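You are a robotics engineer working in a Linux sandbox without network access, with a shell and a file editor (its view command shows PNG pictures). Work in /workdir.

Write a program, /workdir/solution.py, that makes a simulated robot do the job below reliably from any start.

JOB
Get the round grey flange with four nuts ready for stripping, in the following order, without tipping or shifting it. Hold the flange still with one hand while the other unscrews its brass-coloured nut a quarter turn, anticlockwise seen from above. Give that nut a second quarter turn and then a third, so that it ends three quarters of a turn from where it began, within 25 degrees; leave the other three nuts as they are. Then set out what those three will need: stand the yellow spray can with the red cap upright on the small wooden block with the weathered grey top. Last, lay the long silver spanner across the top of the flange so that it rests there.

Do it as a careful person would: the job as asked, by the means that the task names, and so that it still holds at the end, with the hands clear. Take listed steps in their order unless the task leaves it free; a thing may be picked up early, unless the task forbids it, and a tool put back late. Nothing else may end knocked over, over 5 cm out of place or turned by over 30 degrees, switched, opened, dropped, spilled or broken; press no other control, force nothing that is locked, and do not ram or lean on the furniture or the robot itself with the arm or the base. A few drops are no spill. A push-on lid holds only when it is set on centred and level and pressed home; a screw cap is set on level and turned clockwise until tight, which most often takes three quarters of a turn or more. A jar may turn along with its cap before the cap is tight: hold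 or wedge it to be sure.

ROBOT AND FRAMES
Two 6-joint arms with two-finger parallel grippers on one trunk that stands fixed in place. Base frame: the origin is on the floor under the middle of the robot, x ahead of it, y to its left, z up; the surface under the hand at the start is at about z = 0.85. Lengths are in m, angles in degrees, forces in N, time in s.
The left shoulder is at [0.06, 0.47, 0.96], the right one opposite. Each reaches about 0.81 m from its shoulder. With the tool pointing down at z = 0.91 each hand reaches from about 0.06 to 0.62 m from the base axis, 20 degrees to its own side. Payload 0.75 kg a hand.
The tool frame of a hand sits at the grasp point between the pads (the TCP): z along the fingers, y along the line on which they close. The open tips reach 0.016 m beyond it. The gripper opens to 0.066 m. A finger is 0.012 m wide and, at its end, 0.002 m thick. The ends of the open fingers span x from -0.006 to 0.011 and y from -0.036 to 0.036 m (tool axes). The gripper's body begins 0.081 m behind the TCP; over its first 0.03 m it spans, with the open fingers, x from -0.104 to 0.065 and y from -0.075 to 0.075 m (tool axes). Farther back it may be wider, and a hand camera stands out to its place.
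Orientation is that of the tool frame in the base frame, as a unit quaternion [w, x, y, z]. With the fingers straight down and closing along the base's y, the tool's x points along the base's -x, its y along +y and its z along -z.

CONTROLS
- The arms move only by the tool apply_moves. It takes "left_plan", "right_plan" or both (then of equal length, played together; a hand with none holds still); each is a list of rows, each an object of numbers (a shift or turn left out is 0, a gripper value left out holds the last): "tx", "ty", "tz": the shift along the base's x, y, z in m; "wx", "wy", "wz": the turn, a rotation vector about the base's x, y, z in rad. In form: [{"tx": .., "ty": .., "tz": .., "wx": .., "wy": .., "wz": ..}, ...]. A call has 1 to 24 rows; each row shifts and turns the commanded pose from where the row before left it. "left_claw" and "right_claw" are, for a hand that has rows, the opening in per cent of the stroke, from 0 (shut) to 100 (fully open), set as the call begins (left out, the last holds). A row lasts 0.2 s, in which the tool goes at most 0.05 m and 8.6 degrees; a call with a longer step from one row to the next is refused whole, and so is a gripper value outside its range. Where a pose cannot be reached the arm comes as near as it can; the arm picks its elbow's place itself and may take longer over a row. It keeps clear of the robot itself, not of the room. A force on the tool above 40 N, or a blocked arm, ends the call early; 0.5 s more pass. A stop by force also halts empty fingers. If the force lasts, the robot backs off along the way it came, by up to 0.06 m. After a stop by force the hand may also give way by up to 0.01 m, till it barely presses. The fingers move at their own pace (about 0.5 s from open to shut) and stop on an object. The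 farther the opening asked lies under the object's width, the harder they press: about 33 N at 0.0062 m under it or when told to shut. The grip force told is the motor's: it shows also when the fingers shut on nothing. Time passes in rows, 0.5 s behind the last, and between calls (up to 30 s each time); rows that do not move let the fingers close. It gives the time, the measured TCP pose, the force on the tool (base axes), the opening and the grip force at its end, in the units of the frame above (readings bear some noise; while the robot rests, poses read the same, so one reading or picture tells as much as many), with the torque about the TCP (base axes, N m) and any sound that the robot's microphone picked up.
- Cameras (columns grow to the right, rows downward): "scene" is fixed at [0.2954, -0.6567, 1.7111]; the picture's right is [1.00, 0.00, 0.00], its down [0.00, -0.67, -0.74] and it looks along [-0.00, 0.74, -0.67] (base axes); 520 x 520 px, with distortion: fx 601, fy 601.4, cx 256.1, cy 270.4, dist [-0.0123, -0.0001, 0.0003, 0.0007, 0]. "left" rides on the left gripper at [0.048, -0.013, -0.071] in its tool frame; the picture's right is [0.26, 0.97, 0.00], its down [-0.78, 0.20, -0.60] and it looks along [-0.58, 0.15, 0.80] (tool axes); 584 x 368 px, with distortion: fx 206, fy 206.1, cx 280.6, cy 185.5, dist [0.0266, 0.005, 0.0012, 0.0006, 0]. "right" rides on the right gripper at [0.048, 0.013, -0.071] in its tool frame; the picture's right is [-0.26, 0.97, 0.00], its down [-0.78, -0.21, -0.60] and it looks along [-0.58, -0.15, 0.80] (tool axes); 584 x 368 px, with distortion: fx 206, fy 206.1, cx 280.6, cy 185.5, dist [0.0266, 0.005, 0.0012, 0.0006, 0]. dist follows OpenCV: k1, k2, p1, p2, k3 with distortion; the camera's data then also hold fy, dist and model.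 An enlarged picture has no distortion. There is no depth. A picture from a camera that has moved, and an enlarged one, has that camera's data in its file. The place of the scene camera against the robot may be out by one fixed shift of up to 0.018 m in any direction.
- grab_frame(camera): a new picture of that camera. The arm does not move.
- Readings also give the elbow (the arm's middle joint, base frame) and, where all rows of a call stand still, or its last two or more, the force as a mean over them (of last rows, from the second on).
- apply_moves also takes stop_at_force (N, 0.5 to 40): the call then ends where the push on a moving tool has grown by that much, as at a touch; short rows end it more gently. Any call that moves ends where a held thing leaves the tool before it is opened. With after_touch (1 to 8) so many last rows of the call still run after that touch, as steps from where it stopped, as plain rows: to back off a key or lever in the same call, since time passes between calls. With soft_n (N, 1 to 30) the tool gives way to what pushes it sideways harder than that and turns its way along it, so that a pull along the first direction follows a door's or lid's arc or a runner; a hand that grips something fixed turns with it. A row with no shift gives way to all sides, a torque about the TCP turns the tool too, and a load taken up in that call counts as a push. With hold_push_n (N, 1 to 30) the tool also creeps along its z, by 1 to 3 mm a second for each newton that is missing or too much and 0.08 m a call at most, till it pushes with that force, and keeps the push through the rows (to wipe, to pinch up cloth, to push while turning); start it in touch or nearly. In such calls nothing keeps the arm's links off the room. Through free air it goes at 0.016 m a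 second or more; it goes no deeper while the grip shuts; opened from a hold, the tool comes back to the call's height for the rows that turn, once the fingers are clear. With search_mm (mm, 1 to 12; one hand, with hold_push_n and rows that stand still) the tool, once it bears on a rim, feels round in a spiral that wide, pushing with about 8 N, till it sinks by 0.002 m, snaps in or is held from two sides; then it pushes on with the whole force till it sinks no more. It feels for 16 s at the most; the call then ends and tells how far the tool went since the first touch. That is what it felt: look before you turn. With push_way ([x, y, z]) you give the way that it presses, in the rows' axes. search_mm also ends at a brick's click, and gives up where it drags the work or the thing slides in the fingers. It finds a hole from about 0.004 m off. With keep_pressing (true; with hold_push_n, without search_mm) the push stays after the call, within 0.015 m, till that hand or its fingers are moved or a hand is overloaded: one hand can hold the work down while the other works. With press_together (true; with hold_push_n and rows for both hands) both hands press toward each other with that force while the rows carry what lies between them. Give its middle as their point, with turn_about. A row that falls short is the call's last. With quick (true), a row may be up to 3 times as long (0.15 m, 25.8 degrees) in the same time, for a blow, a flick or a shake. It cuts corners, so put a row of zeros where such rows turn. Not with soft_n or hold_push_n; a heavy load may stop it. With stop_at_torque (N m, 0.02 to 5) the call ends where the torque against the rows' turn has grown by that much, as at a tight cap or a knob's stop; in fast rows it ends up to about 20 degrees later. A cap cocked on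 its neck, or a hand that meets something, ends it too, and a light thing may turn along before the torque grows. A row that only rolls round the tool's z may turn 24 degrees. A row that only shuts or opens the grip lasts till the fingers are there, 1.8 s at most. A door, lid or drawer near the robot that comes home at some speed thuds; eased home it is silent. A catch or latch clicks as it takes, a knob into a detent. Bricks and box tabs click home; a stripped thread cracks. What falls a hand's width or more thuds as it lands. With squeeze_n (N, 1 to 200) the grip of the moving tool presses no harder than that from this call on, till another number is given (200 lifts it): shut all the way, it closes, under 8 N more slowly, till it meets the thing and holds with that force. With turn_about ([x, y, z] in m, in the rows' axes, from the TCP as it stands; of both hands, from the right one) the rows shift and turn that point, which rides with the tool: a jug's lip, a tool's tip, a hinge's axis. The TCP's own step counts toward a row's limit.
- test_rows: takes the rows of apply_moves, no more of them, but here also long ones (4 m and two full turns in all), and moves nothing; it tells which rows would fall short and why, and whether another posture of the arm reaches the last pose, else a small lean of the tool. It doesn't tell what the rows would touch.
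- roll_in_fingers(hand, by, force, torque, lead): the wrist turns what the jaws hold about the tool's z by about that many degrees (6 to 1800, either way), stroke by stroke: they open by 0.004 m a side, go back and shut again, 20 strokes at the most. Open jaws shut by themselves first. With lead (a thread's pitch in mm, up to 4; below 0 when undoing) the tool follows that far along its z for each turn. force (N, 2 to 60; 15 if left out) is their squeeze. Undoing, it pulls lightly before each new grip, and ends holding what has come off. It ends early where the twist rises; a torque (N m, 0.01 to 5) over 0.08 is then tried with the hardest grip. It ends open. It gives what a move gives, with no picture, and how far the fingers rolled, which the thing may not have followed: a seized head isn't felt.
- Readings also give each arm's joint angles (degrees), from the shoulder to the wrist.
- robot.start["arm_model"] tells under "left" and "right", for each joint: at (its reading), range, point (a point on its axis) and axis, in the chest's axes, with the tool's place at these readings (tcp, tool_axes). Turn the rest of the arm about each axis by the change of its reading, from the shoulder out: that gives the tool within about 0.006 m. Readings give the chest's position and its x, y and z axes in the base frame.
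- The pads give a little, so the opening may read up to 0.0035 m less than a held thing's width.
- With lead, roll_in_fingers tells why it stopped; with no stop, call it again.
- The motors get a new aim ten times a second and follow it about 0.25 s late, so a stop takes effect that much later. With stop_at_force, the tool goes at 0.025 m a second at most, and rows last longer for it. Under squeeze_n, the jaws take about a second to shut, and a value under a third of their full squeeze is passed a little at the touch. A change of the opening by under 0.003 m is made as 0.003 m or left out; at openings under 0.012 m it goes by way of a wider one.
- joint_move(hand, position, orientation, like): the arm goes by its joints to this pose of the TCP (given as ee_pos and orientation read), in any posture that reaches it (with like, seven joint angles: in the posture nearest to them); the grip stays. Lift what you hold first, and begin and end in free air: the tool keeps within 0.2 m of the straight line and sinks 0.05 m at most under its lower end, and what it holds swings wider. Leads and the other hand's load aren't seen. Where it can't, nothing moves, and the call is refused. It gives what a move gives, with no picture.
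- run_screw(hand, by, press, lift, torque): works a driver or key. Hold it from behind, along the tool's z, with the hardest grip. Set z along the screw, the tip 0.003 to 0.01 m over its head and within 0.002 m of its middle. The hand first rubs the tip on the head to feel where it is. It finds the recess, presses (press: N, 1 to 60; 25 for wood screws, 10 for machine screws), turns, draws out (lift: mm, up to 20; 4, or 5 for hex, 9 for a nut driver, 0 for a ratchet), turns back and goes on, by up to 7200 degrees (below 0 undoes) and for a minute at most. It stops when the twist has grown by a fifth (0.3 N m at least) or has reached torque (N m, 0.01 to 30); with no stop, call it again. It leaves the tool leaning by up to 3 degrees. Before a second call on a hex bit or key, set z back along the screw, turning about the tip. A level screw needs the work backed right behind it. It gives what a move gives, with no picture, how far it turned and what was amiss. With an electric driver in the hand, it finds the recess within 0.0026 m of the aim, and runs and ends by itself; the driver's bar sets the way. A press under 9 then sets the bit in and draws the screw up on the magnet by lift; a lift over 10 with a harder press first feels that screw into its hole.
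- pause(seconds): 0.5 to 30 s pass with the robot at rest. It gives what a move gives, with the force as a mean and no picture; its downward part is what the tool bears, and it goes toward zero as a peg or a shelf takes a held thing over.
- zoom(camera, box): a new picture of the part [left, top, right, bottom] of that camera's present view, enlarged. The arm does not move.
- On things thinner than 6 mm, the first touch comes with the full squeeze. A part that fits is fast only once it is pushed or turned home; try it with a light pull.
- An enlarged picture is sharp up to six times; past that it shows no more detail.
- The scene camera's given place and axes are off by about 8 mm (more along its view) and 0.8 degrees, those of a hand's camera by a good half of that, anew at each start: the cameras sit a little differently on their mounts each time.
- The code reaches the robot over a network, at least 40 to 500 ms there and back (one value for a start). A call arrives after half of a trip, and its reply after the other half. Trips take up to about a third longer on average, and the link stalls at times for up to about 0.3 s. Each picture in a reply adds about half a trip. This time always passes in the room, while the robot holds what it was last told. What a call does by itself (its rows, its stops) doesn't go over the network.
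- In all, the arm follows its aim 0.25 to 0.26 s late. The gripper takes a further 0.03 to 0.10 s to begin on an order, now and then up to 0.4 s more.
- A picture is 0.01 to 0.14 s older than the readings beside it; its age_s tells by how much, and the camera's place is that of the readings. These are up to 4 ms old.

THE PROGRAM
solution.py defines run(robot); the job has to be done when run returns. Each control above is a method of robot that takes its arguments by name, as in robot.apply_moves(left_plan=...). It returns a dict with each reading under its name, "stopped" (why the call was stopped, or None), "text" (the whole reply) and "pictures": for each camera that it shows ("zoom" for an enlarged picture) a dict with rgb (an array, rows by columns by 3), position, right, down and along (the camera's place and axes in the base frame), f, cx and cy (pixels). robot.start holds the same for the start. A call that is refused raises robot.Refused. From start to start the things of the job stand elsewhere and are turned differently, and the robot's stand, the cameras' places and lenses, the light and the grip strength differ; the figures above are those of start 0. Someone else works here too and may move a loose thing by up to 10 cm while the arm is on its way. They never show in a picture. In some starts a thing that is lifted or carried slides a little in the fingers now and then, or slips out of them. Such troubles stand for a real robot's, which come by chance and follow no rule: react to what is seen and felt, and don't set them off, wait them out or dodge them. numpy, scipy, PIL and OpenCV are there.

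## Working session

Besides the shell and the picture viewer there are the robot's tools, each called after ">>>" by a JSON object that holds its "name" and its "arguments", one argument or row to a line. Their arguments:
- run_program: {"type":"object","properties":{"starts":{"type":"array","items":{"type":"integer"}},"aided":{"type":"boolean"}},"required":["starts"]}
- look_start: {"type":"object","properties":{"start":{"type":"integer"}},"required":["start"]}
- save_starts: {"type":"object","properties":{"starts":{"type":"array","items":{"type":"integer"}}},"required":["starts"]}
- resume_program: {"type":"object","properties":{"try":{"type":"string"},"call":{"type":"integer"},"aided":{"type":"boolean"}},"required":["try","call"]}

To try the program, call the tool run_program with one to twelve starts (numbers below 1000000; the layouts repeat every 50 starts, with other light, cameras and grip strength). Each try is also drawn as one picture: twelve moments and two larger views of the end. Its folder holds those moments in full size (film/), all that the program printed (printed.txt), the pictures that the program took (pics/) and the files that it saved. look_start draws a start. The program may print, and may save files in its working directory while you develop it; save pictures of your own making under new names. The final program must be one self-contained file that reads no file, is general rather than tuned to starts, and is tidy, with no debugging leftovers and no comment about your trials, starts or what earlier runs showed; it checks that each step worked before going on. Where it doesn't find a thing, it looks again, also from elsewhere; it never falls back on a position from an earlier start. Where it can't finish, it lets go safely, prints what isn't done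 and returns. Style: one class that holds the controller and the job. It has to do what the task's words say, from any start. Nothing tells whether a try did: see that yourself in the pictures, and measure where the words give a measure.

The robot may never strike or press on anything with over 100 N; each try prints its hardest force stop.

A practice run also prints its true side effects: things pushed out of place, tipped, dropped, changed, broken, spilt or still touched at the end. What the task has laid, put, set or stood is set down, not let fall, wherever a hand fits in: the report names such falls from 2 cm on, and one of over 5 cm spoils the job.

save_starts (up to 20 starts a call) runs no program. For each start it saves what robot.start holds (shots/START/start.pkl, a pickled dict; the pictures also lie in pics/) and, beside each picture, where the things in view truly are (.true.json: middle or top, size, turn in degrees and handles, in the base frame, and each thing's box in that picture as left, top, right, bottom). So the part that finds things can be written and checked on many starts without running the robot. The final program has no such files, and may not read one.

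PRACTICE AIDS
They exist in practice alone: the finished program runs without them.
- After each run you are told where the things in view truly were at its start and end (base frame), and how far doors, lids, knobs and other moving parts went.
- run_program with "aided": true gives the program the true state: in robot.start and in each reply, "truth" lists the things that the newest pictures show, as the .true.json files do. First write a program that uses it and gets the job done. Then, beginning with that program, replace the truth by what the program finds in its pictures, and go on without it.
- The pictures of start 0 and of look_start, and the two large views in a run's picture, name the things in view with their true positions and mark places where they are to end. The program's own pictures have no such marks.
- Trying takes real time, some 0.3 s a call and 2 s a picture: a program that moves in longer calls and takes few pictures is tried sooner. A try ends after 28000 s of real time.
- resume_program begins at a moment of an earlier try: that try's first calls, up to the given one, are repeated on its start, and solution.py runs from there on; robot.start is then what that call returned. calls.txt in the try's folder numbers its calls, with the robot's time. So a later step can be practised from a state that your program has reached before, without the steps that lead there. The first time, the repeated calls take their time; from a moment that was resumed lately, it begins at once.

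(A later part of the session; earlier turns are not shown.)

>>> {"name": "run_program", "arguments": {
  "starts": [66,123,56,59,62,63,64,67],
  "aided": true
}}

```text
start 66: the program ran to its end; ended at 388 s after 222 calls; force stops 0; side effects: none; picture: runs/026_start66/film.png
truly, at the start (base frame, m): bolted pipe flange middle [0.562, 0.113, 0.867], turned -12.0 degrees; brass flange nut middle [0.533, 0.158, 0.896], turned to 1080.0 degrees (shut 0.0, open 1440.0); rust remover middle [0.463, -0.224, 0.967], turned 116.0 degrees; weathered block middle [0.332, -0.227, 0.87], turned -111.0 degrees; bench spanner middle [0.315, 0.237, 0.853], turned -98.0 degrees; zinc flange nut middle [0.517, 0.084, 0.891], turned to -0.0 degrees (shut 0.0, open 1440.0); outer nail middle [0.59, -0.08, 0.93], slid to 0.0 (shut 0.0, open 0.03); nut collar middle [0.517, 0.084, 0.885], slid to -0.0 (shut -0.001, open 0.009); inner nail middle [0.59, -0.15, 0.93], slid to 0.0 (shut 0.0, open 0.03); nut collar middle [0.533, 0.158, 0.89], slid to 0.0053 (shut -0.001, open 0.009); black flange nut middle [0.591, 0.068, 0.891], turned to -0.0 degrees (shut 0.0, open 1440.0); nut collar middle [0.591, 0.068, 0.885], slid to -0.0 (shut -0.001, open 0.009); terminal board middle [0.57, 0.72, 0.863], turned 90.0 degrees; black screw middle [0.59, -0.24, 0.902], slid to 0.029 (shut 0.0, open 0.029); pine trial beam middle [0.59, -0.24, 0.885], turned 90.0 degrees; cable splice middle [0.56, 0.52, 0.857], turned 90.0 degrees
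truly, at the end (base frame, m): bolted pipe flange middle [0.561, 0.114, 0.867], turned -12.0 degrees; brass flange nut middle [0.531, 0.159, 0.898], turned to 1352.9 degrees (shut 0.0, open 1440.0); rust remover middle [0.332, -0.232, 1.008], turned 128.0 degrees; weathered block middle [0.332, -0.227, 0.87], turned -111.0 degrees; bench spanner middle [0.561, 0.113, 0.887], turned 166.0 degrees; impact wrench socket middle [0.618, -0.672, 1.087], turned to 0.0 degrees (shut 0.0, open 360.0); first brass screw middle [0.59, -0.4, 0.931], slid to 0.0 (shut 0.0, open 0.029); trigger middle [0.691, -0.566, 1.029], slid to -0.0 (shut 0.0, open 0.008); bracket with rivet middle [0.58, 0.34, 0.885], turned 90.0 degrees; impact driver chuck middle [0.656, -0.782, 1.087], turned to 0.0 degrees (shut 0.0, open 360.0); trigger middle [0.691, -0.674, 1.029], slid to -0.0 (shut 0.0, open 0.008); nut collar middle [0.531, 0.159, 0.892], slid to 0.0066 (shut -0.001, open 0.009); cable splice middle [0.56, 0.52, 0.857], turned 90.0 degrees; second brass screw middle [0.59, -0.32, 0.931], slid to 0.0 (shut 0.0, open 0.029); cordless riveter middle [0.7, -0.565, 1.012], turned -179.0 degrees; impact wrench middle [0.716, -0.675, 1.019], turned 178.0 degrees
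truly, parts that move: brass flange nut turns from 0 (shut) to 1440 (open) degrees: 1080 at the start, 1080 to 1352.9 on the way, 1352.9 at the end; zinc flange nut turns from 0 (shut) to 1440 (open) degrees: -0 at the start, -0 to -0 on the way, -0 at the end; outer nail slides from 0 (shut) to 30 (open) mm: 0 at the start, 0 to 0 on the way, 0 at the end; nut collar slides from -1 (shut) to 9 (open) mm: -0 at the start, -0 to 6.6 on the way, 6.6 at the end; inner nail slides from 0 (shut) to 30 (open) mm: 0 at the start, 0 to 0 on the way, 0 at the end; black flange nut turns from 0 (shut) to 1440 (open) degrees: -0 at the start, -0 to -0 on the way, -0 at the end; black screw slides from 0 (shut) to 29 (open) mm: 29 at the start, 29 to 29 on the way, 29 at the end; trigger slides from 0 (shut) to 8 (open) mm: -0 at the start, -0 to -0 on the way, -0 at the end
Done: the nut is turned by 274 degrees, the can and the spanner are set out.

start 123: the program ran to its end; ended at 666 s after 288 calls; force stops 0; side effects: none; picture: runs/026_start123/film.png
truly, at the start (base frame, m): bolted pipe flange middle [0.558, 0.23, 0.867], turned -2.0 degrees; brass flange nut middle [0.521, 0.269, 0.896], turned to 1080.0 degrees (shut 0.0, open 1440.0); rust remover middle [0.295, -0.249, 0.967], turned -116.0 degrees; weathered block middle [0.367, 0.056, 0.87], turned 43.0 degrees; bench spanner middle [0.426, 0.444, 0.853], turned 88.0 degrees; impact wrench socket middle [0.568, -0.572, 1.087], turned to 0.0 degrees (shut 0.0, open 360.0); bracket with rivet middle [0.53, 0.44, 0.885], turned 90.0 degrees; rusty flange nut middle [0.597, 0.267, 0.891], turned to -0.0 degrees (shut 0.0, open 1440.0); zinc flange nut middle [0.519, 0.193, 0.891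], turned to -0.0 degrees (shut 0.0, open 1440.0); nut collar middle [0.519, 0.193, 0.885], slid to -0.0 (shut -0.001, open 0.009); cable splice middle [0.51, 0.62, 0.857], turned 90.0 degrees; trigger middle [0.641, -0.466, 1.029], slid to -0.0 (shut 0.0, open 0.008); first brass screw middle [0.54, -0.3, 0.931], slid to 0.0 (shut 0.0, open 0.029); impact driver chuck middle [0.606, -0.682, 1.087], turned to 0.0 degrees (shut 0.0, open 360.0); trigger middle [0.641, -0.574, 1.029], slid to -0.0 (shut 0.0, open 0.008); black flange nut middle [0.595, 0.191, 0.891], turned to -0.0 degrees (shut 0.0, open 1440.0)
truly, at the end (base frame, m): bolted pipe flange middle [0.558, 0.231, 0.867], turned -1.0 degrees; brass flange nut middle [0.521, 0.27, 0.898], turned to 1343.4 degrees (shut 0.0, open 1440.0); rust remover middle [0.364, 0.053, 1.008], turned -98.0 degrees; weathered block middle [0.359, 0.052, 0.87], turned 43.0 degrees; bench spanner middle [0.559, 0.236, 0.887], turned -103.0 degrees; impact wrench socket middle [0.568, -0.572, 1.087], turned to 0.0 degrees (shut 0.0, open 360.0); impact driver chuck middle [0.606, -0.682, 1.087], turned to 0.0 degrees (shut 0.0, open 360.0); trigger middle [0.641, -0.574, 1.029], slid to -0.0 (shut 0.0, open 0.008); cordless drill chuck middle [0.586, -0.788, 1.087], turned to 0.0 degrees (shut 0.0, open 360.0); nut collar middle [0.521, 0.27, 0.892], slid to 0.0065 (shut -0.001, open 0.009); trigger middle [0.641, -0.684, 1.029], slid to -0.0 (shut 0.0, open 0.008); bracket with rivet middle [0.53, 0.44, 0.885], turned 90.0 degrees; impact wrench middle [0.666, -0.575, 1.019], turned 178.0 degrees; direction switch middle [0.662, -0.691, 1.051], slid to 0.006 (shut -0.006, open 0.006); zinc flange nut middle [0.519, 0.193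, 0.891], turned to -0.0 degrees (shut 0.0, open 1440.0); nut collar middle [0.519, 0.193, 0.885], slid to -0.0 (shut -0.001, open 0.009)
truly, parts that move: brass flange nut turns from 0 (shut) to 1440 (open) degrees: 1080 at the start, 1080 to 1343.4 on the way, 1343.4 at the end; impact wrench socket turns from 0 (shut) to 360 (open) degrees: 0 at the start, 0 to 0 on the way, 0 at the end; rusty flange nut turns from 0 (shut) to 1440 (open) degrees: -0 at the start, -0 to -0 on the way, -0 at the end; zinc flange nut turns from 0 (shut) to 1440 (open) degrees: -0 at the start, -0 to -0 on the way, -0 at the end; nut collar slides from -1 (shut) to 9 (open) mm: -0 at the start, -0 to 6.5 on the way, -0 at the end; trigger slides from 0 (shut) to 8 (open) mm: -0 at the start, -0 to -0 on the way, -0 at the end; first brass screw slides from 0 (shut) to 29 (open) mm: 0 at the start, 0 to 0 on the way, 0 at the end; impact driver chuck turns from 0 (shut) to 360 (open) degrees: 0 at the start, 0 to 0 on the way, 0 at the end
Trouble: the right hand missed the flange.
Done: the nut is turned by 267 degrees, the can and the spanner are set out.

start 56: the program ran to its end; ended at 446 s after 234 calls; force stops 0; side effects: none; picture: runs/026_start56/film.png
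truly, at the start (base frame, m): bolted pipe flange middle [0.546, 0.139, 0.867], turned 78.0 degrees; brass flange nut middle [0.501, 0.11, 0.896], turned to 1080.0 degrees (shut 0.0, open 1440.0); rust remover middle [0.376, -0.209, 0.967], turned -173.0 degrees; weathered block middle [0.372, 0.061, 0.87], turned 99.0 degrees; bench spanner middle [0.238, 0.301, 0.853], turned -80.0 degrees; outer nail middle [0.54, -0.03, 0.93], slid to 0.0 (shut 0.0, open 0.03); nut collar middle [0.501, 0.11, 0.89], slid to 0.0053 (shut -0.001, open 0.009); rusty flange nut middle [0.517, 0.184, 0.891], turned to -0.0 degrees (shut 0.0, open 1440.0); inner nail middle [0.54, -0.1, 0.93], slid to 0.0 (shut 0.0, open 0.03); nut collar middle [0.517, 0.184, 0.885], slid to -0.0 (shut -0.001, open 0.009); black screw middle [0.54, -0.19, 0.902], slid to 0.029 (shut 0.0, open 0.029); pine trial beam middle [0.54, -0.19, 0.885], turned 90.0 degrees; zinc flange nut middle [0.575, 0.094, 0.891], turned to -0.0 degrees (shut 0.0, open 1440.0); black flange nut middle [0.591, 0.168, 0.891], turned to -0.0 degrees (shut 0.0, open 1440.0); nut collar middle [0.575, 0.094, 0.885], slid to -0.0 (shut -0.001, open 0.009); nut collar middle [0.591, 0.168, 0.885], slid to -0.0 (shut -0.001, open 0.009)
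truly, at the end (base frame, m): bolted pipe flange middle [0.546, 0.139, 0.867], turned 78.0 degrees; brass flange nut middle [0.501, 0.11, 0.898], turned to 1347.9 degrees (shut 0.0, open 1440.0); rust remover middle [0.372, 0.065, 1.008], turned -146.0 degrees; weathered block middle [0.372, 0.061, 0.87], turned 99.0 degrees; bench spanner middle [0.542, 0.141, 0.887], turned -19.0 degrees; impact wrench socket middle [0.568, -0.622, 1.087], turned to 0.0 degrees (shut 0.0, open 360.0); impact driver chuck middle [0.606, -0.732, 1.087], turned to 0.0 degrees (shut 0.0, open 360.0); trigger middle [0.641, -0.624, 1.029], slid to -0.0 (shut 0.0, open 0.008); bracket with rivet middle [0.53, 0.39, 0.885], turned 90.0 degrees; impact wrench middle [0.666, -0.625, 1.019], turned 178.0 degrees; first brass screw middle [0.54, -0.35, 0.931], slid to 0.0 (shut 0.0, open 0.029); rusty flange nut middle [0.517, 0.184, 0.891], turned to -0.0 degrees (shut 0.0, open 1440.0); cordless drill chuck middle [0.586, -0.838, 1.087], turned to 0.0 degrees (shut 0.0, open 360.0); cordless riveter middle [0.65, -0.515, 1.012], turned -179.0 degrees; trigger middle [0.641, -0.734, 1.029], slid to -0.0 (shut 0.0, open 0.008); nut collar middle [0.517, 0.184, 0.885], slid to -0.0 (shut -0.001, open 0.009)
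truly, parts that move: brass flange nut turns from 0 (shut) to 1440 (open) degrees: 1080 at the start, 1080 to 1347.9 on the way, 1347.9 at the end; outer nail slides from 0 (shut) to 30 (open) mm: 0 at the start, 0 to 0 on the way, 0 at the end; nut collar slides from -1 (shut) to 9 (open) mm: 5.3 at the start, -0 to 6.6 on the way, -0 at the end; rusty flange nut turns from 0 (shut) to 1440 (open) degrees: -0 at the start, -0 to -0 on the way, -0 at the end; inner nail slides from 0 (shut) to 30 (open) mm: 0 at the start, 0 to 0 on the way, 0 at the end; black screw slides from 0 (shut) to 29 (open) mm: 29 at the start, 29 to 29 on the way, 29 at the end; zinc flange nut turns from 0 (shut) to 1440 (open) degrees: -0 at the start, -0 to -0 on the way, -0 at the end; black flange nut turns from 0 (shut) to 1440 (open) degrees: -0 at the start, -0 to -0 on the way, -0 at the end
Done: the nut is turned by 269 degrees, the can and the spanner are set out.

start 59: the program ran to its end; ended at 794 s after 378 calls; force stops 0; side effects: bench spanner was dropped, not set down; bench spanner was let fall 9 cm into its place; picture: runs/026_start59/film.png
truly, at the start (base frame, m): bolted pipe flange middle [0.386, 0.037, 0.867], turned 9.0 degrees; brass flange nut middle [0.342, 0.069, 0.896], turned to 1080.0 degrees (shut 0.0, open 1440.0); rust remover middle [0.34, -0.248, 0.967], turned -140.0 degrees; weathered block middle [0.338, -0.121, 0.87], turned 167.0 degrees; bench spanner middle [0.355, 0.275, 0.853], turned 139.0 degrees; nut collar middle [0.342, 0.069, 0.89], slid to 0.0053 (shut -0.001, open 0.009); zinc flange nut middle [0.354, -0.007, 0.891], turned to -0.0 degrees (shut 0.0, open 1440.0); nut collar middle [0.354, -0.007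, 0.885], slid to -0.0 (shut -0.001, open 0.009); rusty flange nut middle [0.418, 0.081, 0.891], turned to -0.0 degrees (shut 0.0, open 1440.0); nut collar middle [0.418, 0.081, 0.885], slid to -0.0 (shut -0.001, open 0.009); black flange nut middle [0.43, 0.005, 0.891], turned to -0.0 degrees (shut 0.0, open 1440.0); nut collar middle [0.43, 0.005, 0.885], slid to -0.0 (shut -0.001, open 0.009); inner nail middle [0.54, -0.1, 0.93], slid to 0.0 (shut 0.0, open 0.03); outer nail middle [0.54, -0.03, 0.93], slid to 0.0 (shut 0.0, open 0.03); black screw middle [0.54, -0.19, 0.902], slid to 0.029 (shut 0.0, open 0.029); second brass screw middle [0.54, -0.27, 0.931], slid to 0.0 (shut 0.0, open 0.029)
truly, at the end (base frame, m): bolted pipe flange middle [0.385, 0.037, 0.867], turned 9.0 degrees; brass flange nut middle [0.342, 0.07, 0.898], turned to 1349.6 degrees (shut 0.0, open 1440.0); rust remover middle [0.327, -0.117, 1.008], turned -125.0 degrees; weathered block middle [0.338, -0.121, 0.87], turned 167.0 degrees; bench spanner middle [0.392, 0.131, 0.853], turned 173.0 degrees; impact wrench socket middle [0.568, -0.622, 1.087], turned to 0.0 degrees (shut 0.0, open 360.0); impact driver chuck middle [0.606, -0.732, 1.087], turned to 0.0 degrees (shut 0.0, open 360.0); trigger middle [0.641, -0.624, 1.029], slid to -0.0 (shut 0.0, open 0.008); bracket with rivet middle [0.53, 0.39, 0.885], turned 90.0 degrees; impact wrench middle [0.666, -0.625, 1.019], turned 178.0 degrees; first brass screw middle [0.54, -0.35, 0.931], slid to 0.0 (shut 0.0, open 0.029); cordless drill chuck middle [0.586, -0.838, 1.087], turned to 0.0 degrees (shut 0.0, open 360.0); trigger middle [0.641, -0.734, 1.029], slid to -0.0 (shut 0.0, open 0.008); nut collar middle [0.342, 0.07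, 0.892], slid to 0.0066 (shut -0.001, open 0.009); direction switch middle [0.662, -0.741, 1.051], slid to 0.006 (shut -0.006, open 0.006); rusty flange nut middle [0.418, 0.081, 0.891], turned to -0.0 degrees (shut 0.0, open 1440.0)
truly, parts that move: brass flange nut turns from 0 (shut) to 1440 (open) degrees: 1080 at the start, 1080 to 1349.6 on the way, 1349.6 at the end; nut collar slides from -1 (shut) to 9 (open) mm: 5.3 at the start, -0 to 6.6 on the way, 6.6 at the end; zinc flange nut turns from 0 (shut) to 1440 (open) degrees: -0 at the start, -0 to -0 on the way, -0 at the end; rusty flange nut turns from 0 (shut) to 1440 (open) degrees: -0 at the start, -0 to -0 on the way, -0 at the end; black flange nut turns from 0 (shut) to 1440 (open) degrees: -0 at the start, -0 to -0 on the way, -0 at the end; inner nail slides from 0 (shut) to 30 (open) mm: 0 at the start, 0 to 0 on the way, 0 at the end; outer nail slides from 0 (shut) to 30 (open) mm: 0 at the start, 0 to 0 on the way, 0 at the end; black screw slides from 0 (shut) to 29 (open) mm: 29 at the start, 29 to 29 on the way, 29 at the end
Trouble: the spanner is not between the fingers.
Trouble: the spanner is not between the fingers.
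Trouble: the spanner is not between the fingers.
Trouble: the spanner is not between the fingers.
Trouble: the spanner is not between the fingers.
Trouble: the spanner is not between the fingers.
Trouble: the spanner is not between the fingers.
Trouble: the spanner is not between the fingers.
Not done: laying the spanner across the flange.

start 62: the program ran to its end; ended at 365 s after 206 calls; force stops 0; side effects: none; picture: runs/026_start62/film.png
truly, at the start (base frame, m): bolted pipe flange middle [0.472, 0.181, 0.867], turned -72.0 degrees; brass flange nut middle [0.497, 0.229, 0.896], turned to 1080.0 degrees (shut 0.0, open 1440.0); rust remover middle [0.311, -0.179, 0.967], turned -63.0 degrees; weathered block middle [0.306, 0.041, 0.87], turned -108.0 degrees; bench spanner middle [0.348, 0.423, 0.853], turned -37.0 degrees; zinc flange nut middle [0.424, 0.206, 0.891], turned to -0.0 degrees (shut 0.0, open 1440.0); nut collar middle [0.424, 0.206, 0.885], slid to -0.0 (shut -0.001, open 0.009); impact wrench socket middle [0.568, -0.572, 1.087], turned to 0.0 degrees (shut 0.0, open 360.0); nut collar middle [0.497, 0.229, 0.89], slid to 0.0053 (shut -0.001, open 0.009); black flange nut middle [0.447, 0.133, 0.891], turned to -0.0 degrees (shut 0.0, open 1440.0); rusty flange nut middle [0.52, 0.156, 0.891], turned to -0.0 degrees (shut 0.0, open 1440.0); trigger middle [0.641, -0.466, 1.029], slid to -0.0 (shut 0.0, open 0.008); first brass screw middle [0.54, -0.3, 0.931], slid to 0.0 (shut 0.0, open 0.029); bracket with rivet middle [0.53, 0.44, 0.885], turned 90.0 degrees; impact driver chuck middle [0.606, -0.682, 1.087], turned to 0.0 degrees (shut 0.0, open 360.0); trigger middle [0.641, -0.574, 1.029], slid to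 -0.0 (shut 0.0, open 0.008)
truly, at the end (base frame, m): bolted pipe flange middle [0.472, 0.181, 0.867], turned -72.0 degrees; brass flange nut middle [0.496, 0.229, 0.898], turned to 1347.9 degrees (shut 0.0, open 1440.0); rust remover middle [0.302, 0.04, 1.008], turned -48.0 degrees; weathered block middle [0.306, 0.041, 0.87], turned -108.0 degrees; bench spanner middle [0.478, 0.183, 0.887], turned 12.0 degrees; impact wrench socket middle [0.568, -0.572, 1.087], turned to 0.0 degrees (shut 0.0, open 360.0); impact driver chuck middle [0.606, -0.682, 1.087], turned to 0.0 degrees (shut 0.0, open 360.0); zinc flange nut middle [0.424, 0.206, 0.891], turned to -0.0 degrees (shut 0.0, open 1440.0); nut collar middle [0.424, 0.206, 0.885], slid to -0.0 (shut -0.001, open 0.009); trigger middle [0.641, -0.574, 1.029], slid to -0.0 (shut 0.0, open 0.008); nut collar middle [0.496, 0.229, 0.892], slid to 0.0066 (shut -0.001, open 0.009); cordless drill chuck middle [0.586, -0.788, 1.087], turned to 0.0 degrees (shut 0.0, open 360.0); bracket with rivet middle [0.53, 0.44, 0.885], turned 90.0 degrees; trigger middle [0.641, -0.684, 1.029], slid to -0.0 (shut 0.0, open 0.008); impact wrench middle [0.666, -0.575, 1.019], turned 178.0 degrees; black flange nut middle [0.447, 0.133, 0.891], turned to -0.0 degrees (shut 0.0, open 1440.0)
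truly, parts that move: brass flange nut turns from 0 (shut) to 1440 (open) degrees: 1080 at the start, 1080 to 1347.9 on the way, 1347.9 at the end; zinc flange nut turns from 0 (shut) to 1440 (open) degrees: -0 at the start, -0 to -0 on the way, -0 at the end; nut collar slides from -1 (shut) to 9 (open) mm: -0 at the start, -0 to 6.6 on the way, 6.6 at the end; impact wrench socket turns from 0 (shut) to 360 (open) degrees: 0 at the start, 0 to 0 on the way, 0 at the end; black flange nut turns from 0 (shut) to 1440 (open) degrees: -0 at the start, -0 to -0 on the way, -0 at the end; rusty flange nut turns from 0 (shut) to 1440 (open) degrees: -0 at the start, -0 to -0 on the way, -0 at the end; trigger slides from 0 (shut) to 8 (open) mm: -0 at the start, -0 to -0 on the way, -0 at the end; first brass screw slides from 0 (shut) to 29 (open) mm: 0 at the start, 0 to 0 on the way, 0 at the end
Done: the nut is turned by 272 degrees, the can and the spanner are set out.

start 63: the program ran to its end; ended at 389 s after 205 calls; force stops 0; side effects: none; picture: runs/026_start63/film.png
truly, at the start (base frame, m): bolted pipe flange middle [0.535, 0.148, 0.867], turned -34.0 degrees; brass flange nut middle [0.525, 0.201, 0.896], turned to 1080.0 degrees (shut 0.0, open 1440.0); rust remover middle [0.377, -0.356, 0.967], turned 19.0 degrees; weathered block middle [0.297, -0.027, 0.87], turned -46.0 degrees; bench spanner middle [0.256, 0.319, 0.853], turned 110.0 degrees; zinc flange nut middle [0.482, 0.138, 0.891], turned to -0.0 degrees (shut 0.0, open 1440.0); impact wrench socket middle [0.568, -0.622, 1.087], turned to 0.0 degrees (shut 0.0, open 360.0); nut collar middle [0.482, 0.138, 0.885], slid to -0.0 (shut -0.001, open 0.009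); nut collar middle [0.525, 0.201, 0.89], slid to 0.0053 (shut -0.001, open 0.009); first brass screw middle [0.54, -0.35, 0.931], slid to 0.0 (shut 0.0, open 0.029); trigger middle [0.641, -0.516, 1.029], slid to -0.0 (shut 0.0, open 0.008); black flange nut middle [0.545, 0.095, 0.891], turned to -0.0 degrees (shut 0.0, open 1440.0); second brass screw middle [0.54, -0.27, 0.931], slid to 0.0 (shut 0.0, open 0.029); rusty flange nut middle [0.588, 0.158, 0.891], turned to -0.0 degrees (shut 0.0, open 1440.0); nut collar middle [0.588, 0.158, 0.885], slid to -0.0 (shut -0.001, open 0.009); trigger middle [0.641, -0.624, 1.029], slid to -0.0 (shut 0.0, open 0.008)
truly, at the end (base frame, m): bolted pipe flange middle [0.535, 0.148, 0.867], turned -34.0 degrees; brass flange nut middle [0.524, 0.201, 0.898], turned to 1347.1 degrees (shut 0.0, open 1440.0); rust remover middle [0.3, -0.026, 1.008], turned 60.0 degrees; weathered block middle [0.297, -0.027, 0.87], turned -46.0 degrees; bench spanner middle [0.551, 0.134, 0.887], turned 141.0 degrees; impact wrench socket middle [0.568, -0.622, 1.087], turned to 0.0 degrees (shut 0.0, open 360.0); impact driver chuck middle [0.606, -0.732, 1.087], turned to 0.0 degrees (shut 0.0, open 360.0); trigger middle [0.641, -0.624, 1.029], slid to -0.0 (shut 0.0, open 0.008); bracket with rivet middle [0.53, 0.39, 0.885], turned 90.0 degrees; impact wrench middle [0.666, -0.625, 1.019], turned 178.0 degrees; first brass screw middle [0.54, -0.35, 0.931], slid to 0.0 (shut 0.0, open 0.029); nut collar middle [0.524, 0.201, 0.892], slid to 0.0065 (shut -0.001, open 0.009); cordless riveter middle [0.65, -0.515, 1.012], turned -179.0 degrees; cordless drill chuck middle [0.586, -0.838, 1.087], turned to 0.0 degrees (shut 0.0,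 open 360.0); trigger middle [0.641, -0.734, 1.029], slid to -0.0 (shut 0.0, open 0.008); zinc flange nut middle [0.482, 0.138, 0.891], turned to -0.0 degrees (shut 0.0, open 1440.0)
truly, parts that move: brass flange nut turns from 0 (shut) to 1440 (open) degrees: 1080 at the start, 1079.6 to 1347.1 on the way, 1347.1 at the end; zinc flange nut turns from 0 (shut) to 1440 (open) degrees: -0 at the start, -0 to -0 on the way, -0 at the end; impact wrench socket turns from 0 (shut) to 360 (open) degrees: 0 at the start, 0 to 0 on the way, 0 at the end; nut collar slides from -1 (shut) to 9 (open) mm: -0 at the start, -0 to 6.5 on the way, 6.5 at the end; first brass screw slides from 0 (shut) to 29 (open) mm: 0 at the start, 0 to 0 on the way, 0 at the end; trigger slides from 0 (shut) to 8 (open) mm: -0 at the start, -0 to -0 on the way, -0 at the end; black flange nut turns from 0 (shut) to 1440 (open) degrees: -0 at the start, -0 to -0 on the way, -0 at the end; second brass screw slides from 0 (shut) to 29 (open) mm: 0 at the start, 0 to 0 on the way, 0 at the end
Done: the nut is turned by 268 degrees, the can and the spanner are set out.

start 64: the program ran to its end; ended at 475 s after 254 calls; force stops 0; side effects: none; picture: runs/026_start64/film.png
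truly, at the start (base frame, m): bolted pipe flange middle [0.587, 0.143, 0.867], turned 76.0 degrees; brass flange nut middle [0.541, 0.115, 0.896], turned to 1080.0 degrees (shut 0.0, open 1440.0); rust remover middle [0.287, -0.217, 0.967], turned 129.0 degrees; weathered block middle [0.28, -0.02, 0.87], turned 29.0 degrees; bench spanner middle [0.261, 0.233, 0.853], turned -101.0 degrees; inner nail middle [0.54, -0.1, 0.93], slid to 0.0 (shut 0.0, open 0.03); outer nail middle [0.54, -0.03, 0.93], slid to 0.0 (shut 0.0, open 0.03); black screw middle [0.54, -0.19, 0.902], slid to 0.029 (shut 0.0, open 0.029); nut collar middle [0.541, 0.115, 0.89], slid to 0.0053 (shut -0.001, open 0.009); rusty flange nut middle [0.559, 0.189, 0.891], turned to -0.0 degrees (shut 0.0, open 1440.0); pine trial beam middle [0.54, -0.19, 0.885], turned 90.0 degrees; nut collar middle [0.559, 0.189, 0.885], slid to -0.0 (shut -0.001, open 0.009); second brass screw middle [0.54, -0.27, 0.931], slid to 0.0 (shut 0.0, open 0.029); bracket with rivet middle [0.53, 0.39, 0.885], turned 90.0 degrees; zinc flange nut middle [0.615, 0.097, 0.891], turned to -0.0 degrees (shut 0.0, open 1440.0); black flange nut middle [0.633, 0.171, 0.891], turned to -0.0 degrees (shut 0.0, open 1440.0)
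truly, at the end (base frame, m): bolted pipe flange middle [0.587, 0.143, 0.867], turned 77.0 degrees; brass flange nut middle [0.541, 0.114, 0.898], turned to 1349.7 degrees (shut 0.0, open 1440.0); rust remover middle [0.281, -0.02, 1.008], turned 145.0 degrees; weathered block middle [0.28, -0.02, 0.87], turned 29.0 degrees; bench spanner middle [0.569, 0.153, 0.887], turned -25.0 degrees; impact wrench socket middle [0.568, -0.622, 1.087], turned to 0.0 degrees (shut 0.0, open 360.0); impact driver chuck middle [0.606, -0.732, 1.087], turned to 0.0 degrees (shut 0.0, open 360.0); trigger middle [0.641, -0.624, 1.029], slid to -0.0 (shut 0.0, open 0.008); bracket with rivet middle [0.53, 0.39, 0.885], turned 90.0 degrees; impact wrench middle [0.666, -0.625, 1.019], turned 178.0 degrees; cordless drill chuck middle [0.586, -0.838, 1.087], turned to 0.0 degrees (shut 0.0, open 360.0); first brass screw middle [0.54, -0.35, 0.931], slid to 0.0 (shut 0.0, open 0.029); trigger middle [0.641, -0.734, 1.029], slid to -0.0 (shut 0.0, open 0.008); direction switch middle [0.662, -0.741, 1.051], slid to 0.006 (shut -0.006, open 0.006); rusty flange nut middle [0.559, 0.189, 0.891], turned to -0.0 degrees (shut 0.0, open 1440.0); impact driver middle [0.67, -0.735, 1.016], turned 177.0 degrees
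truly, parts that move: brass flange nut turns from 0 (shut) to 1440 (open) degrees: 1080 at the start, 1080 to 1349.7 on the way, 1349.7 at the end; inner nail slides from 0 (shut) to 30 (open) mm: 0 at the start, 0 to 0 on the way, 0 at the end; outer nail slides from 0 (shut) to 30 (open) mm: 0 at the start, 0 to 0 on the way, 0 at the end; black screw slides from 0 (shut) to 29 (open) mm: 29 at the start, 29 to 29 on the way, 29 at the end; nut collar slides from -1 (shut) to 9 (open) mm: 5.3 at the start, -0 to 6.6 on the way, -0 at the end; rusty flange nut turns from 0 (shut) to 1440 (open) degrees: -0 at the start, -0 to -0 on the way, -0 at the end; second brass screw slides from 0 (shut) to 29 (open) mm: 0 at the start, 0 to 0 on the way, 0 at the end; zinc flange nut turns from 0 (shut) to 1440 (open) degrees: -0 at the start, -0 to -0 on the way, -0 at the end
Done: the nut is turned by 272 degrees, the can and the spanner are set out.

start 67: the program ran to its end; ended at 410 s after 226 calls; force stops 0; side effects: none; picture: runs/026_start67/film.png
truly, at the start (base frame, m): bolted pipe flange middle [0.555, 0.09, 0.867], turned 114.0 degrees; brass flange nut middle [0.536, 0.04, 0.896], turned to 1080.0 degrees (shut 0.0, open 1440.0); rust remover middle [0.364, -0.317, 0.967], turned 89.0 degrees; weathered block middle [0.359, -0.037, 0.87], turned 16.0 degrees; bench spanner middle [0.282, 0.191, 0.853], turned 101.0 degrees; rusty flange nut middle [0.505, 0.109, 0.891], turned to -0.0 degrees (shut 0.0, open 1440.0); nut collar middle [0.536, 0.04, 0.89], slid to 0.0053 (shut -0.001, open 0.009); inner nail middle [0.59, -0.15, 0.93], slid to 0.0 (shut 0.0, open 0.03); outer nail middle [0.59, -0.08, 0.93], slid to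 0.0 (shut 0.0, open 0.03); black flange nut middle [0.574, 0.14, 0.891], turned to -0.0 degrees (shut 0.0, open 1440.0); black screw middle [0.59, -0.24, 0.902], slid to 0.029 (shut 0.0, open 0.029); zinc flange nut middle [0.605, 0.071, 0.891], turned to -0.0 degrees (shut 0.0, open 1440.0); pine trial beam middle [0.59, -0.24, 0.885], turned 90.0 degrees; nut collar middle [0.605, 0.071, 0.885], slid to -0.0 (shut -0.001, open 0.009); second brass screw middle [0.59, -0.32, 0.931], slid to 0.0 (shut 0.0, open 0.029)
truly, at the end (base frame, m): bolted pipe flange middle [0.555, 0.09, 0.867], turned 114.0 degrees; brass flange nut middle [0.536, 0.04, 0.898], turned to 1349.0 degrees (shut 0.0, open 1440.0); rust remover middle [0.36, -0.038, 1.008], turned 118.0 degrees; weathered block middle [0.359, -0.037, 0.87], turned 16.0 degrees; bench spanner middle [0.541, 0.114, 0.887], turned 127.0 degrees; impact wrench socket middle [0.618, -0.672, 1.087], turned to 0.0 degrees (shut 0.0, open 360.0); first brass screw middle [0.59, -0.4, 0.931], slid to 0.0 (shut 0.0, open 0.029); trigger middle [0.691, -0.566, 1.029], slid to -0.0 (shut 0.0, open 0.008); bracket with rivet middle [0.58, 0.34, 0.885], turned 90.0 degrees; impact driver chuck middle [0.656, -0.782, 1.087], turned to 0.0 degrees (shut 0.0, open 360.0); trigger middle [0.691, -0.674, 1.029], slid to -0.0 (shut 0.0, open 0.008); cable splice middle [0.56, 0.52, 0.857], turned 90.0 degrees; rusty flange nut middle [0.505, 0.109, 0.891], turned to -0.0 degrees (shut 0.0, open 1440.0); nut collar middle [0.505, 0.109, 0.885], slid to -0.0 (shut -0.001, open 0.009)
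truly, parts that move: brass flange nut turns from 0 (shut) to 1440 (open) degrees: 1080 at the start, 1079.1 to 1349 on the way, 1349 at the end; rusty flange nut turns from 0 (shut) to 1440 (open) degrees: -0 at the start, -0 to -0 on the way, -0 at the end; nut collar slides from -1 (shut) to 9 (open) mm: 5.3 at the start, -0 to 6.6 on the way, -0 at the end; inner nail slides from 0 (shut) to 30 (open) mm: 0 at the start, 0 to 0 on the way, 0 at the end; outer nail slides from 0 (shut) to 30 (open) mm: 0 at the start, 0 to 0 on the way, 0 at the end; black flange nut turns from 0 (shut) to 1440 (open) degrees: -0 at the start, -0 to -0 on the way, -0 at the end; black screw slides from 0 (shut) to 29 (open) mm: 29 at the start, 29 to 29 on the way, 29 at the end; zinc flange nut turns from 0 (shut) to 1440 (open) degrees: -0 at the start, -0 to -0 on the way, -0 at the end
Done: the nut is turned by 270 degrees, the can and the spanner are set out.
```

```bash
cd /workdir; awk '/== lay_spanner/{c++} c>=1&&c<=2' runs/026_start59/log.txt | grep -v "best_fit\|face_brass\|fit_nut" | cut -c1-230 | head -120
```

```text
== lay_spanner
  v174_scene
  v175_scene
  > fit (([391.9 28.4 849.8] yaw -0.0 tilt 1.0), 0.96, 1) moved [2.0 -0.2 2.7]
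#176 t362 L16 [347.4 86.6 1126.4] cmd [39.0 -295.8 -32.4] 33d err [-2.4 2.3 0.2] rot 1.1 F [-13 19 -16] gap 66.0 0N o [1167.6] 2 
  v177_left
  > level (left) -> ([384.8 38.0 850.0] yaw 143.6 tilt 0.0)
     skew [-2.0 0.2 0.5] rise [5.0]
  > level_on_flange (left, 0.06) -> True
  v178_left
#179 t364 L1 left_claw=100.0 [347.4 86.3 1126.9] cmd [0.0 0.0 0.0] 0d err [0.0 -0.3 0.5] rot 1.1 F [-11 16 -12] gap 66.0 0N o [1167.7] 3 
#180 t368 L13 [303.3 306.6 1042.1] cmd [-42.5 222.9 -81.9] 20d err [-1.6 -2.6 -2.9] rot 2.0 F [12 -9 7] gap 66.0 0N o [1167.8] 3 
  v181_left
  > spanner_on_flange () -> False
  > plan_spanner () -> (([-3.8 0.0 15.7] yaw -0.0 tilt 178.0), ([0.0 0.0 34.0] yaw 51.0 tilt 0.0))
== pick_spanner
#182 t374 L13 [354.5 277.7 963.5] cmd [56.0 -32.8 -81.4] 11d err [-4.8 3.9 2.8] rot 1.5 F [-12 8 -3] gap 66.0 0N o [1168.3] 1 
#183 t375 L3 [360.1 274.2 953.6] cmd [4.8 -3.9 -11.8] 0d err [0.8 0.4 1.9] rot 1.5 F [-10 7 -2] gap 66.0 0N o [1168.3] 2 
  > settle (left, 0.004, 0.01, 3) -> True
  v184_left
#185 t378 L5 [362.3 271.2 919.3] cmd [-1.0 -1.1 -37.9] 0d err [3.2 -1.9 3.6] rot 1.2 F [3 -0 6] gap 66.0 0N o [1168.6] -6 
#186 t379 L3 [360.0 272.4 903.1] cmd [-3.2 1.9 -15.6] 0d err [0.9 -0.7 -0.6] rot 1.2 F [3 -2 7] gap 66.0 0N o [1168.8] -4 
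  > settle (left, 0.004, 0.01, 3) -> True
  v187_left
#188 t381 L1 left_claw=60.6 [359.7 272.4 901.5] cmd [0.0 0.0 0.0] 0d err [-0.3 0.0 -1.6] rot 1.3 F [4 -2 6] gap 40.0 0N o [1168.7] 0 
#189 t383 L3 [358.6 272.4 883.2] cmd [-1.2 0.6 -19.2] 0d err [0.1 -0.6 0.9] rot 1.3 F [3 -0 6] gap 40.0 0N o [1168.7] -0 
#190 t384 L2 [357.5 272.8 875.8] cmd [-0.1 0.6 -7.3] 0d err [-1.0 -0.2 -0.1] rot 1.3 F [4 -2 6] gap 40.0 0N o [1168.8] 0 
  > settle (left, 0.003, 0.007, 5) -> True
#191 t388 L14 hold_push_n=3 [358.3 272.4 866.1] cmd [0.0 0.0 0.0] 0d err [0.8 -0.4 -9.7] rot 1.2 F [4 -2 6] gap 39.7 0N o [1168.9] 1 
#192 t391 L14 hold_push_n=3 [358.2 272.4 866.1] cmd [0.0 0.0 0.0] 0d err [-0.1 0.0 0.0] rot 1.3 F [-2 0 6] gap 39.7 0N o [1169.0] 1 
#193 t393 L1 left_claw=0.0 [358.7 273.0 866.0] cmd [0.0 0.0 0.0] 0d err [0.5 0.6 -0.1] rot 1.2 F [-0 2 4] gap 15.8 21N o [1169.0] 1 
#194 t395 L6 [350.9 276.7 899.2] cmd [0.0 0.0 50.0] 1d err [-7.8 3.7 -16.8] rot 2.8 F [-0 -0 -14] gap 15.8 21N o [1169.0] 1 
#195 t396 L3 [359.6 271.5 916.5] cmd [7.8 -3.7 16.8] 0d err [0.9 -1.5 0.5] rot 2.7 F [-2 1 -12] gap 15.8 21N o [1169.1] 1 
#196 t401 L24 [397.3 104.1 959.1] cmd [28.9 -232.6 33.2] 57d err [8.8 65.2 9.4] rot 15.1 F [9 -8 5] gap 0.0 17N o [1169.2] 8 stopped in row 17 (left hand): the held thing left the tool; the commanded pose is now the measured one
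    heard: thud | stopped in row 17 (left hand): the held thing left the tool; the commanded pose is now the measured one
== let_go
  = slope 1.4 in at_rest [393.1 103.2 948.6]
#197 t403 L1 left_claw=48.5 [397.2 104.2 958.9] cmd [0.0 0.0 0.0] 0d err [-0.1 0.1 -0.2] rot 0.0 F [1 -0 1] gap 31.9 0N o [1168.9] 1 
#198 t405 L3 [396.8 104.8 970.9] cmd [0.0 0.0 18.0] 0d err [-0.4 0.6 -6.0] rot 0.4 F [-9 9 -8] gap 31.9 0N o [1168.9] 1 
#199 t407 L8 [396.1 104.9 1058.7] cmd [-0.5 -0.1 78.0] 0d err [-0.2 0.2 9.8] rot 0.8 F [-18 20 -12] gap 31.9 0N o [1168.9] 0 
!!! Trouble: the spanner is not between the fingers.
== withdraw
#200 t411 L15 [306.9 377.5 1156.0] cmd [-91.8 276.2 96.3] 21d err [2.6 -3.6 1.0] rot 1.0 F [11 -5 10] gap 31.9 0N o [1168.9] 0 
#201 t413 L1 left_claw=100.0 [305.9 378.0 1156.0] cmd [0.0 0.0 0.0] 0d err [-1.0 0.5 0.0] rot 1.1 F [-2 0 -4] gap 66.0 0N o [1169.0] 0 
== lay_spanner
  v202_scene
  v203_scene
  > fit (([385.0 38.0 850.4] yaw -0.0 tilt 1.0), 0.9635, 1) moved [2.2 -0.4 3.2]
#204 t425 L15 [343.1 99.0 1125.0] cmd [37.0 -284.1 -31.0] 33d err [0.2 5.1 0.0] rot 1.0 F [-12 17 -13] gap 66.0 0N o [1169.0] 0 
  v205_left
  > level (left) -> ([385.8 37.7 850.0] yaw 143.6 tilt 0.0)
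     skew [-2.0 -0.0 0.5] rise [4.3]
  > level_on_flange (left, 0.06) -> True
  v206_left
#207 t428 L1 left_claw=100.0 [343.1 98.6 1125.4] cmd [0.0 0.0 0.0] 0d err [0.0 -0.4 0.4] rot 0.9 F [-10 15 -10] gap 66.0 0N o [1169.1] 1 
#208 t431 L13 [349.0 168.3 1036.4] cmd [6.3 76.0 -79.7] 8d err [-0.4 -6.3 -9.3] rot 1.9 F [12 -14 6] gap 66.0 0N o [1169.1] 1 
  v209_left
  > spanner_on_flange () -> False
  > plan_spanner () -> (([-2.8 0.0 17.3] yaw -0.0 tilt 162.0), ([0.0 0.0 34.0] yaw 51.0 tilt 0.0))
== pick_spanner
#210 t438 L13 [393.9 136.7 976.4] cmd [46.4 -37.0 -73.4] 40d err [-1.5 5.4 13.4] rot 0.9 F [-1 2 5] gap 66.0 0N o [1169.1] -0 
#211 t440 L3 [396.7 130.7 959.5] cmd [1.5 -5.4 -18.7] 0d err [1.3 -0.6 1.8] rot 1.1 F [4 -2 6] gap 66.0 0N o [1169.1] -0 
  > settle (left, 0.004, 0.01, 3) -> True
  v212_left
#213 t442 L5 [398.3 128.4 918.5] cmd [1.9 -2.1 -40.2] 1d err [-0.3 -0.2 -0.8] rot 1.3 F [2 -3 7] gap 66.0 0N o [1169.1] 1 
#214 t444 L3 [398.6 128.6 904.3] cmd [0.3 0.2 -13.6] 0d err [-0.0 0.0 -0.6] rot 1.2 F [3 -3 6] gap 66.0 0N o [1169.1] 0 
  > settle (left, 0.004, 0.01, 3) -> True
  v215_left
#216 t446 L1 left_claw=60.6 [398.6 129.2 903.4] cmd [0.0 0.0 0.0] 0d err [0.0 0.6 -0.9] rot 1.1 F [-0 1 4] gap 40.0 0N o [1169.2] 0 
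#217 t447 L3 [401.3 128.0 896.0] cmd [0.1 -0.6 -18.9] 0d err [2.6 -0.6 11.5] rot 1.9 F [-2 1 20] gap 38.1 0N o [1169.2] -0 
  > settle (left, 0.003, 0.007, 5) -> False
#218 t451 L14 hold_push_n=3 [400.0 130.1 894.2] cmd [0.0 0.0 0.0] 0d err [-1.3 2.1 -1.8] rot 1.2 F [-7 9 5] gap 39.4 0N o [1169.2] 1 
#219 t452 L1 left_claw=0.0 [399.5 129.5 892.3] cmd [0.0 0.0 0.0] 0d err [-0.5 -0.6 -1.9] rot 1.1 F [0 0 4] gap 0.0 14N o [1169.2] 0 
== let_go
  = slope -0.8 in at_rest [397.4 130.2 881.1]
#220 t454 L1 left_claw=48.5 [399.6 129.5 892.2] cmd [0.0 0.0 0.0] 0d err [0.1 0.0 -0.1] rot 1.1 F [3 -5 0] gap 31.9 0N o [1169.2] 0 
#221 t456 L3 [395.9 132.9 891.4] cmd [0.0 0.0 18.0] 1d err [-3.7 3.4 -18.8] rot 1.8 F [-1 3 -8] gap 31.9 0N o [1169.2] -0 
#222 t457 L3 [399.2 128.4 907.4] cmd [3.7 -3.4 18.8] 0d err [-0.4 -1.1 -2.8] rot 1.9 F [0 -1 -9] gap 31.9 0N o [1169.2] -0 
#223 t459 L8 [374.3 132.6 977.9] cmd [-28.1 6.0 70.0] 0d err [3.2 -1.8 0.5] rot 1.6 F [2 1 -9] gap 31.9 0N o [1169.2] 1 
!!! Trouble: the spanner is not between the fingers.
== withdraw
#224 t463 L13 [310.6 378.3 1169.9] cmd [-70.0 248.5 177.8] 16d err [6.3 -2.8 14.2] rot 1.5 F [1 -2 -10] gap 31.9 0N o [1169.2] 1 
#225 t464 L1 left_claw=100.0 [310.4 378.8 1170.4] cmd [0.0 0.0 0.0] 0d err [-0.2 0.5 0.5] rot 1.5 F [3 -3 -4] gap 66.0 0N o [1169.2] 1 
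```

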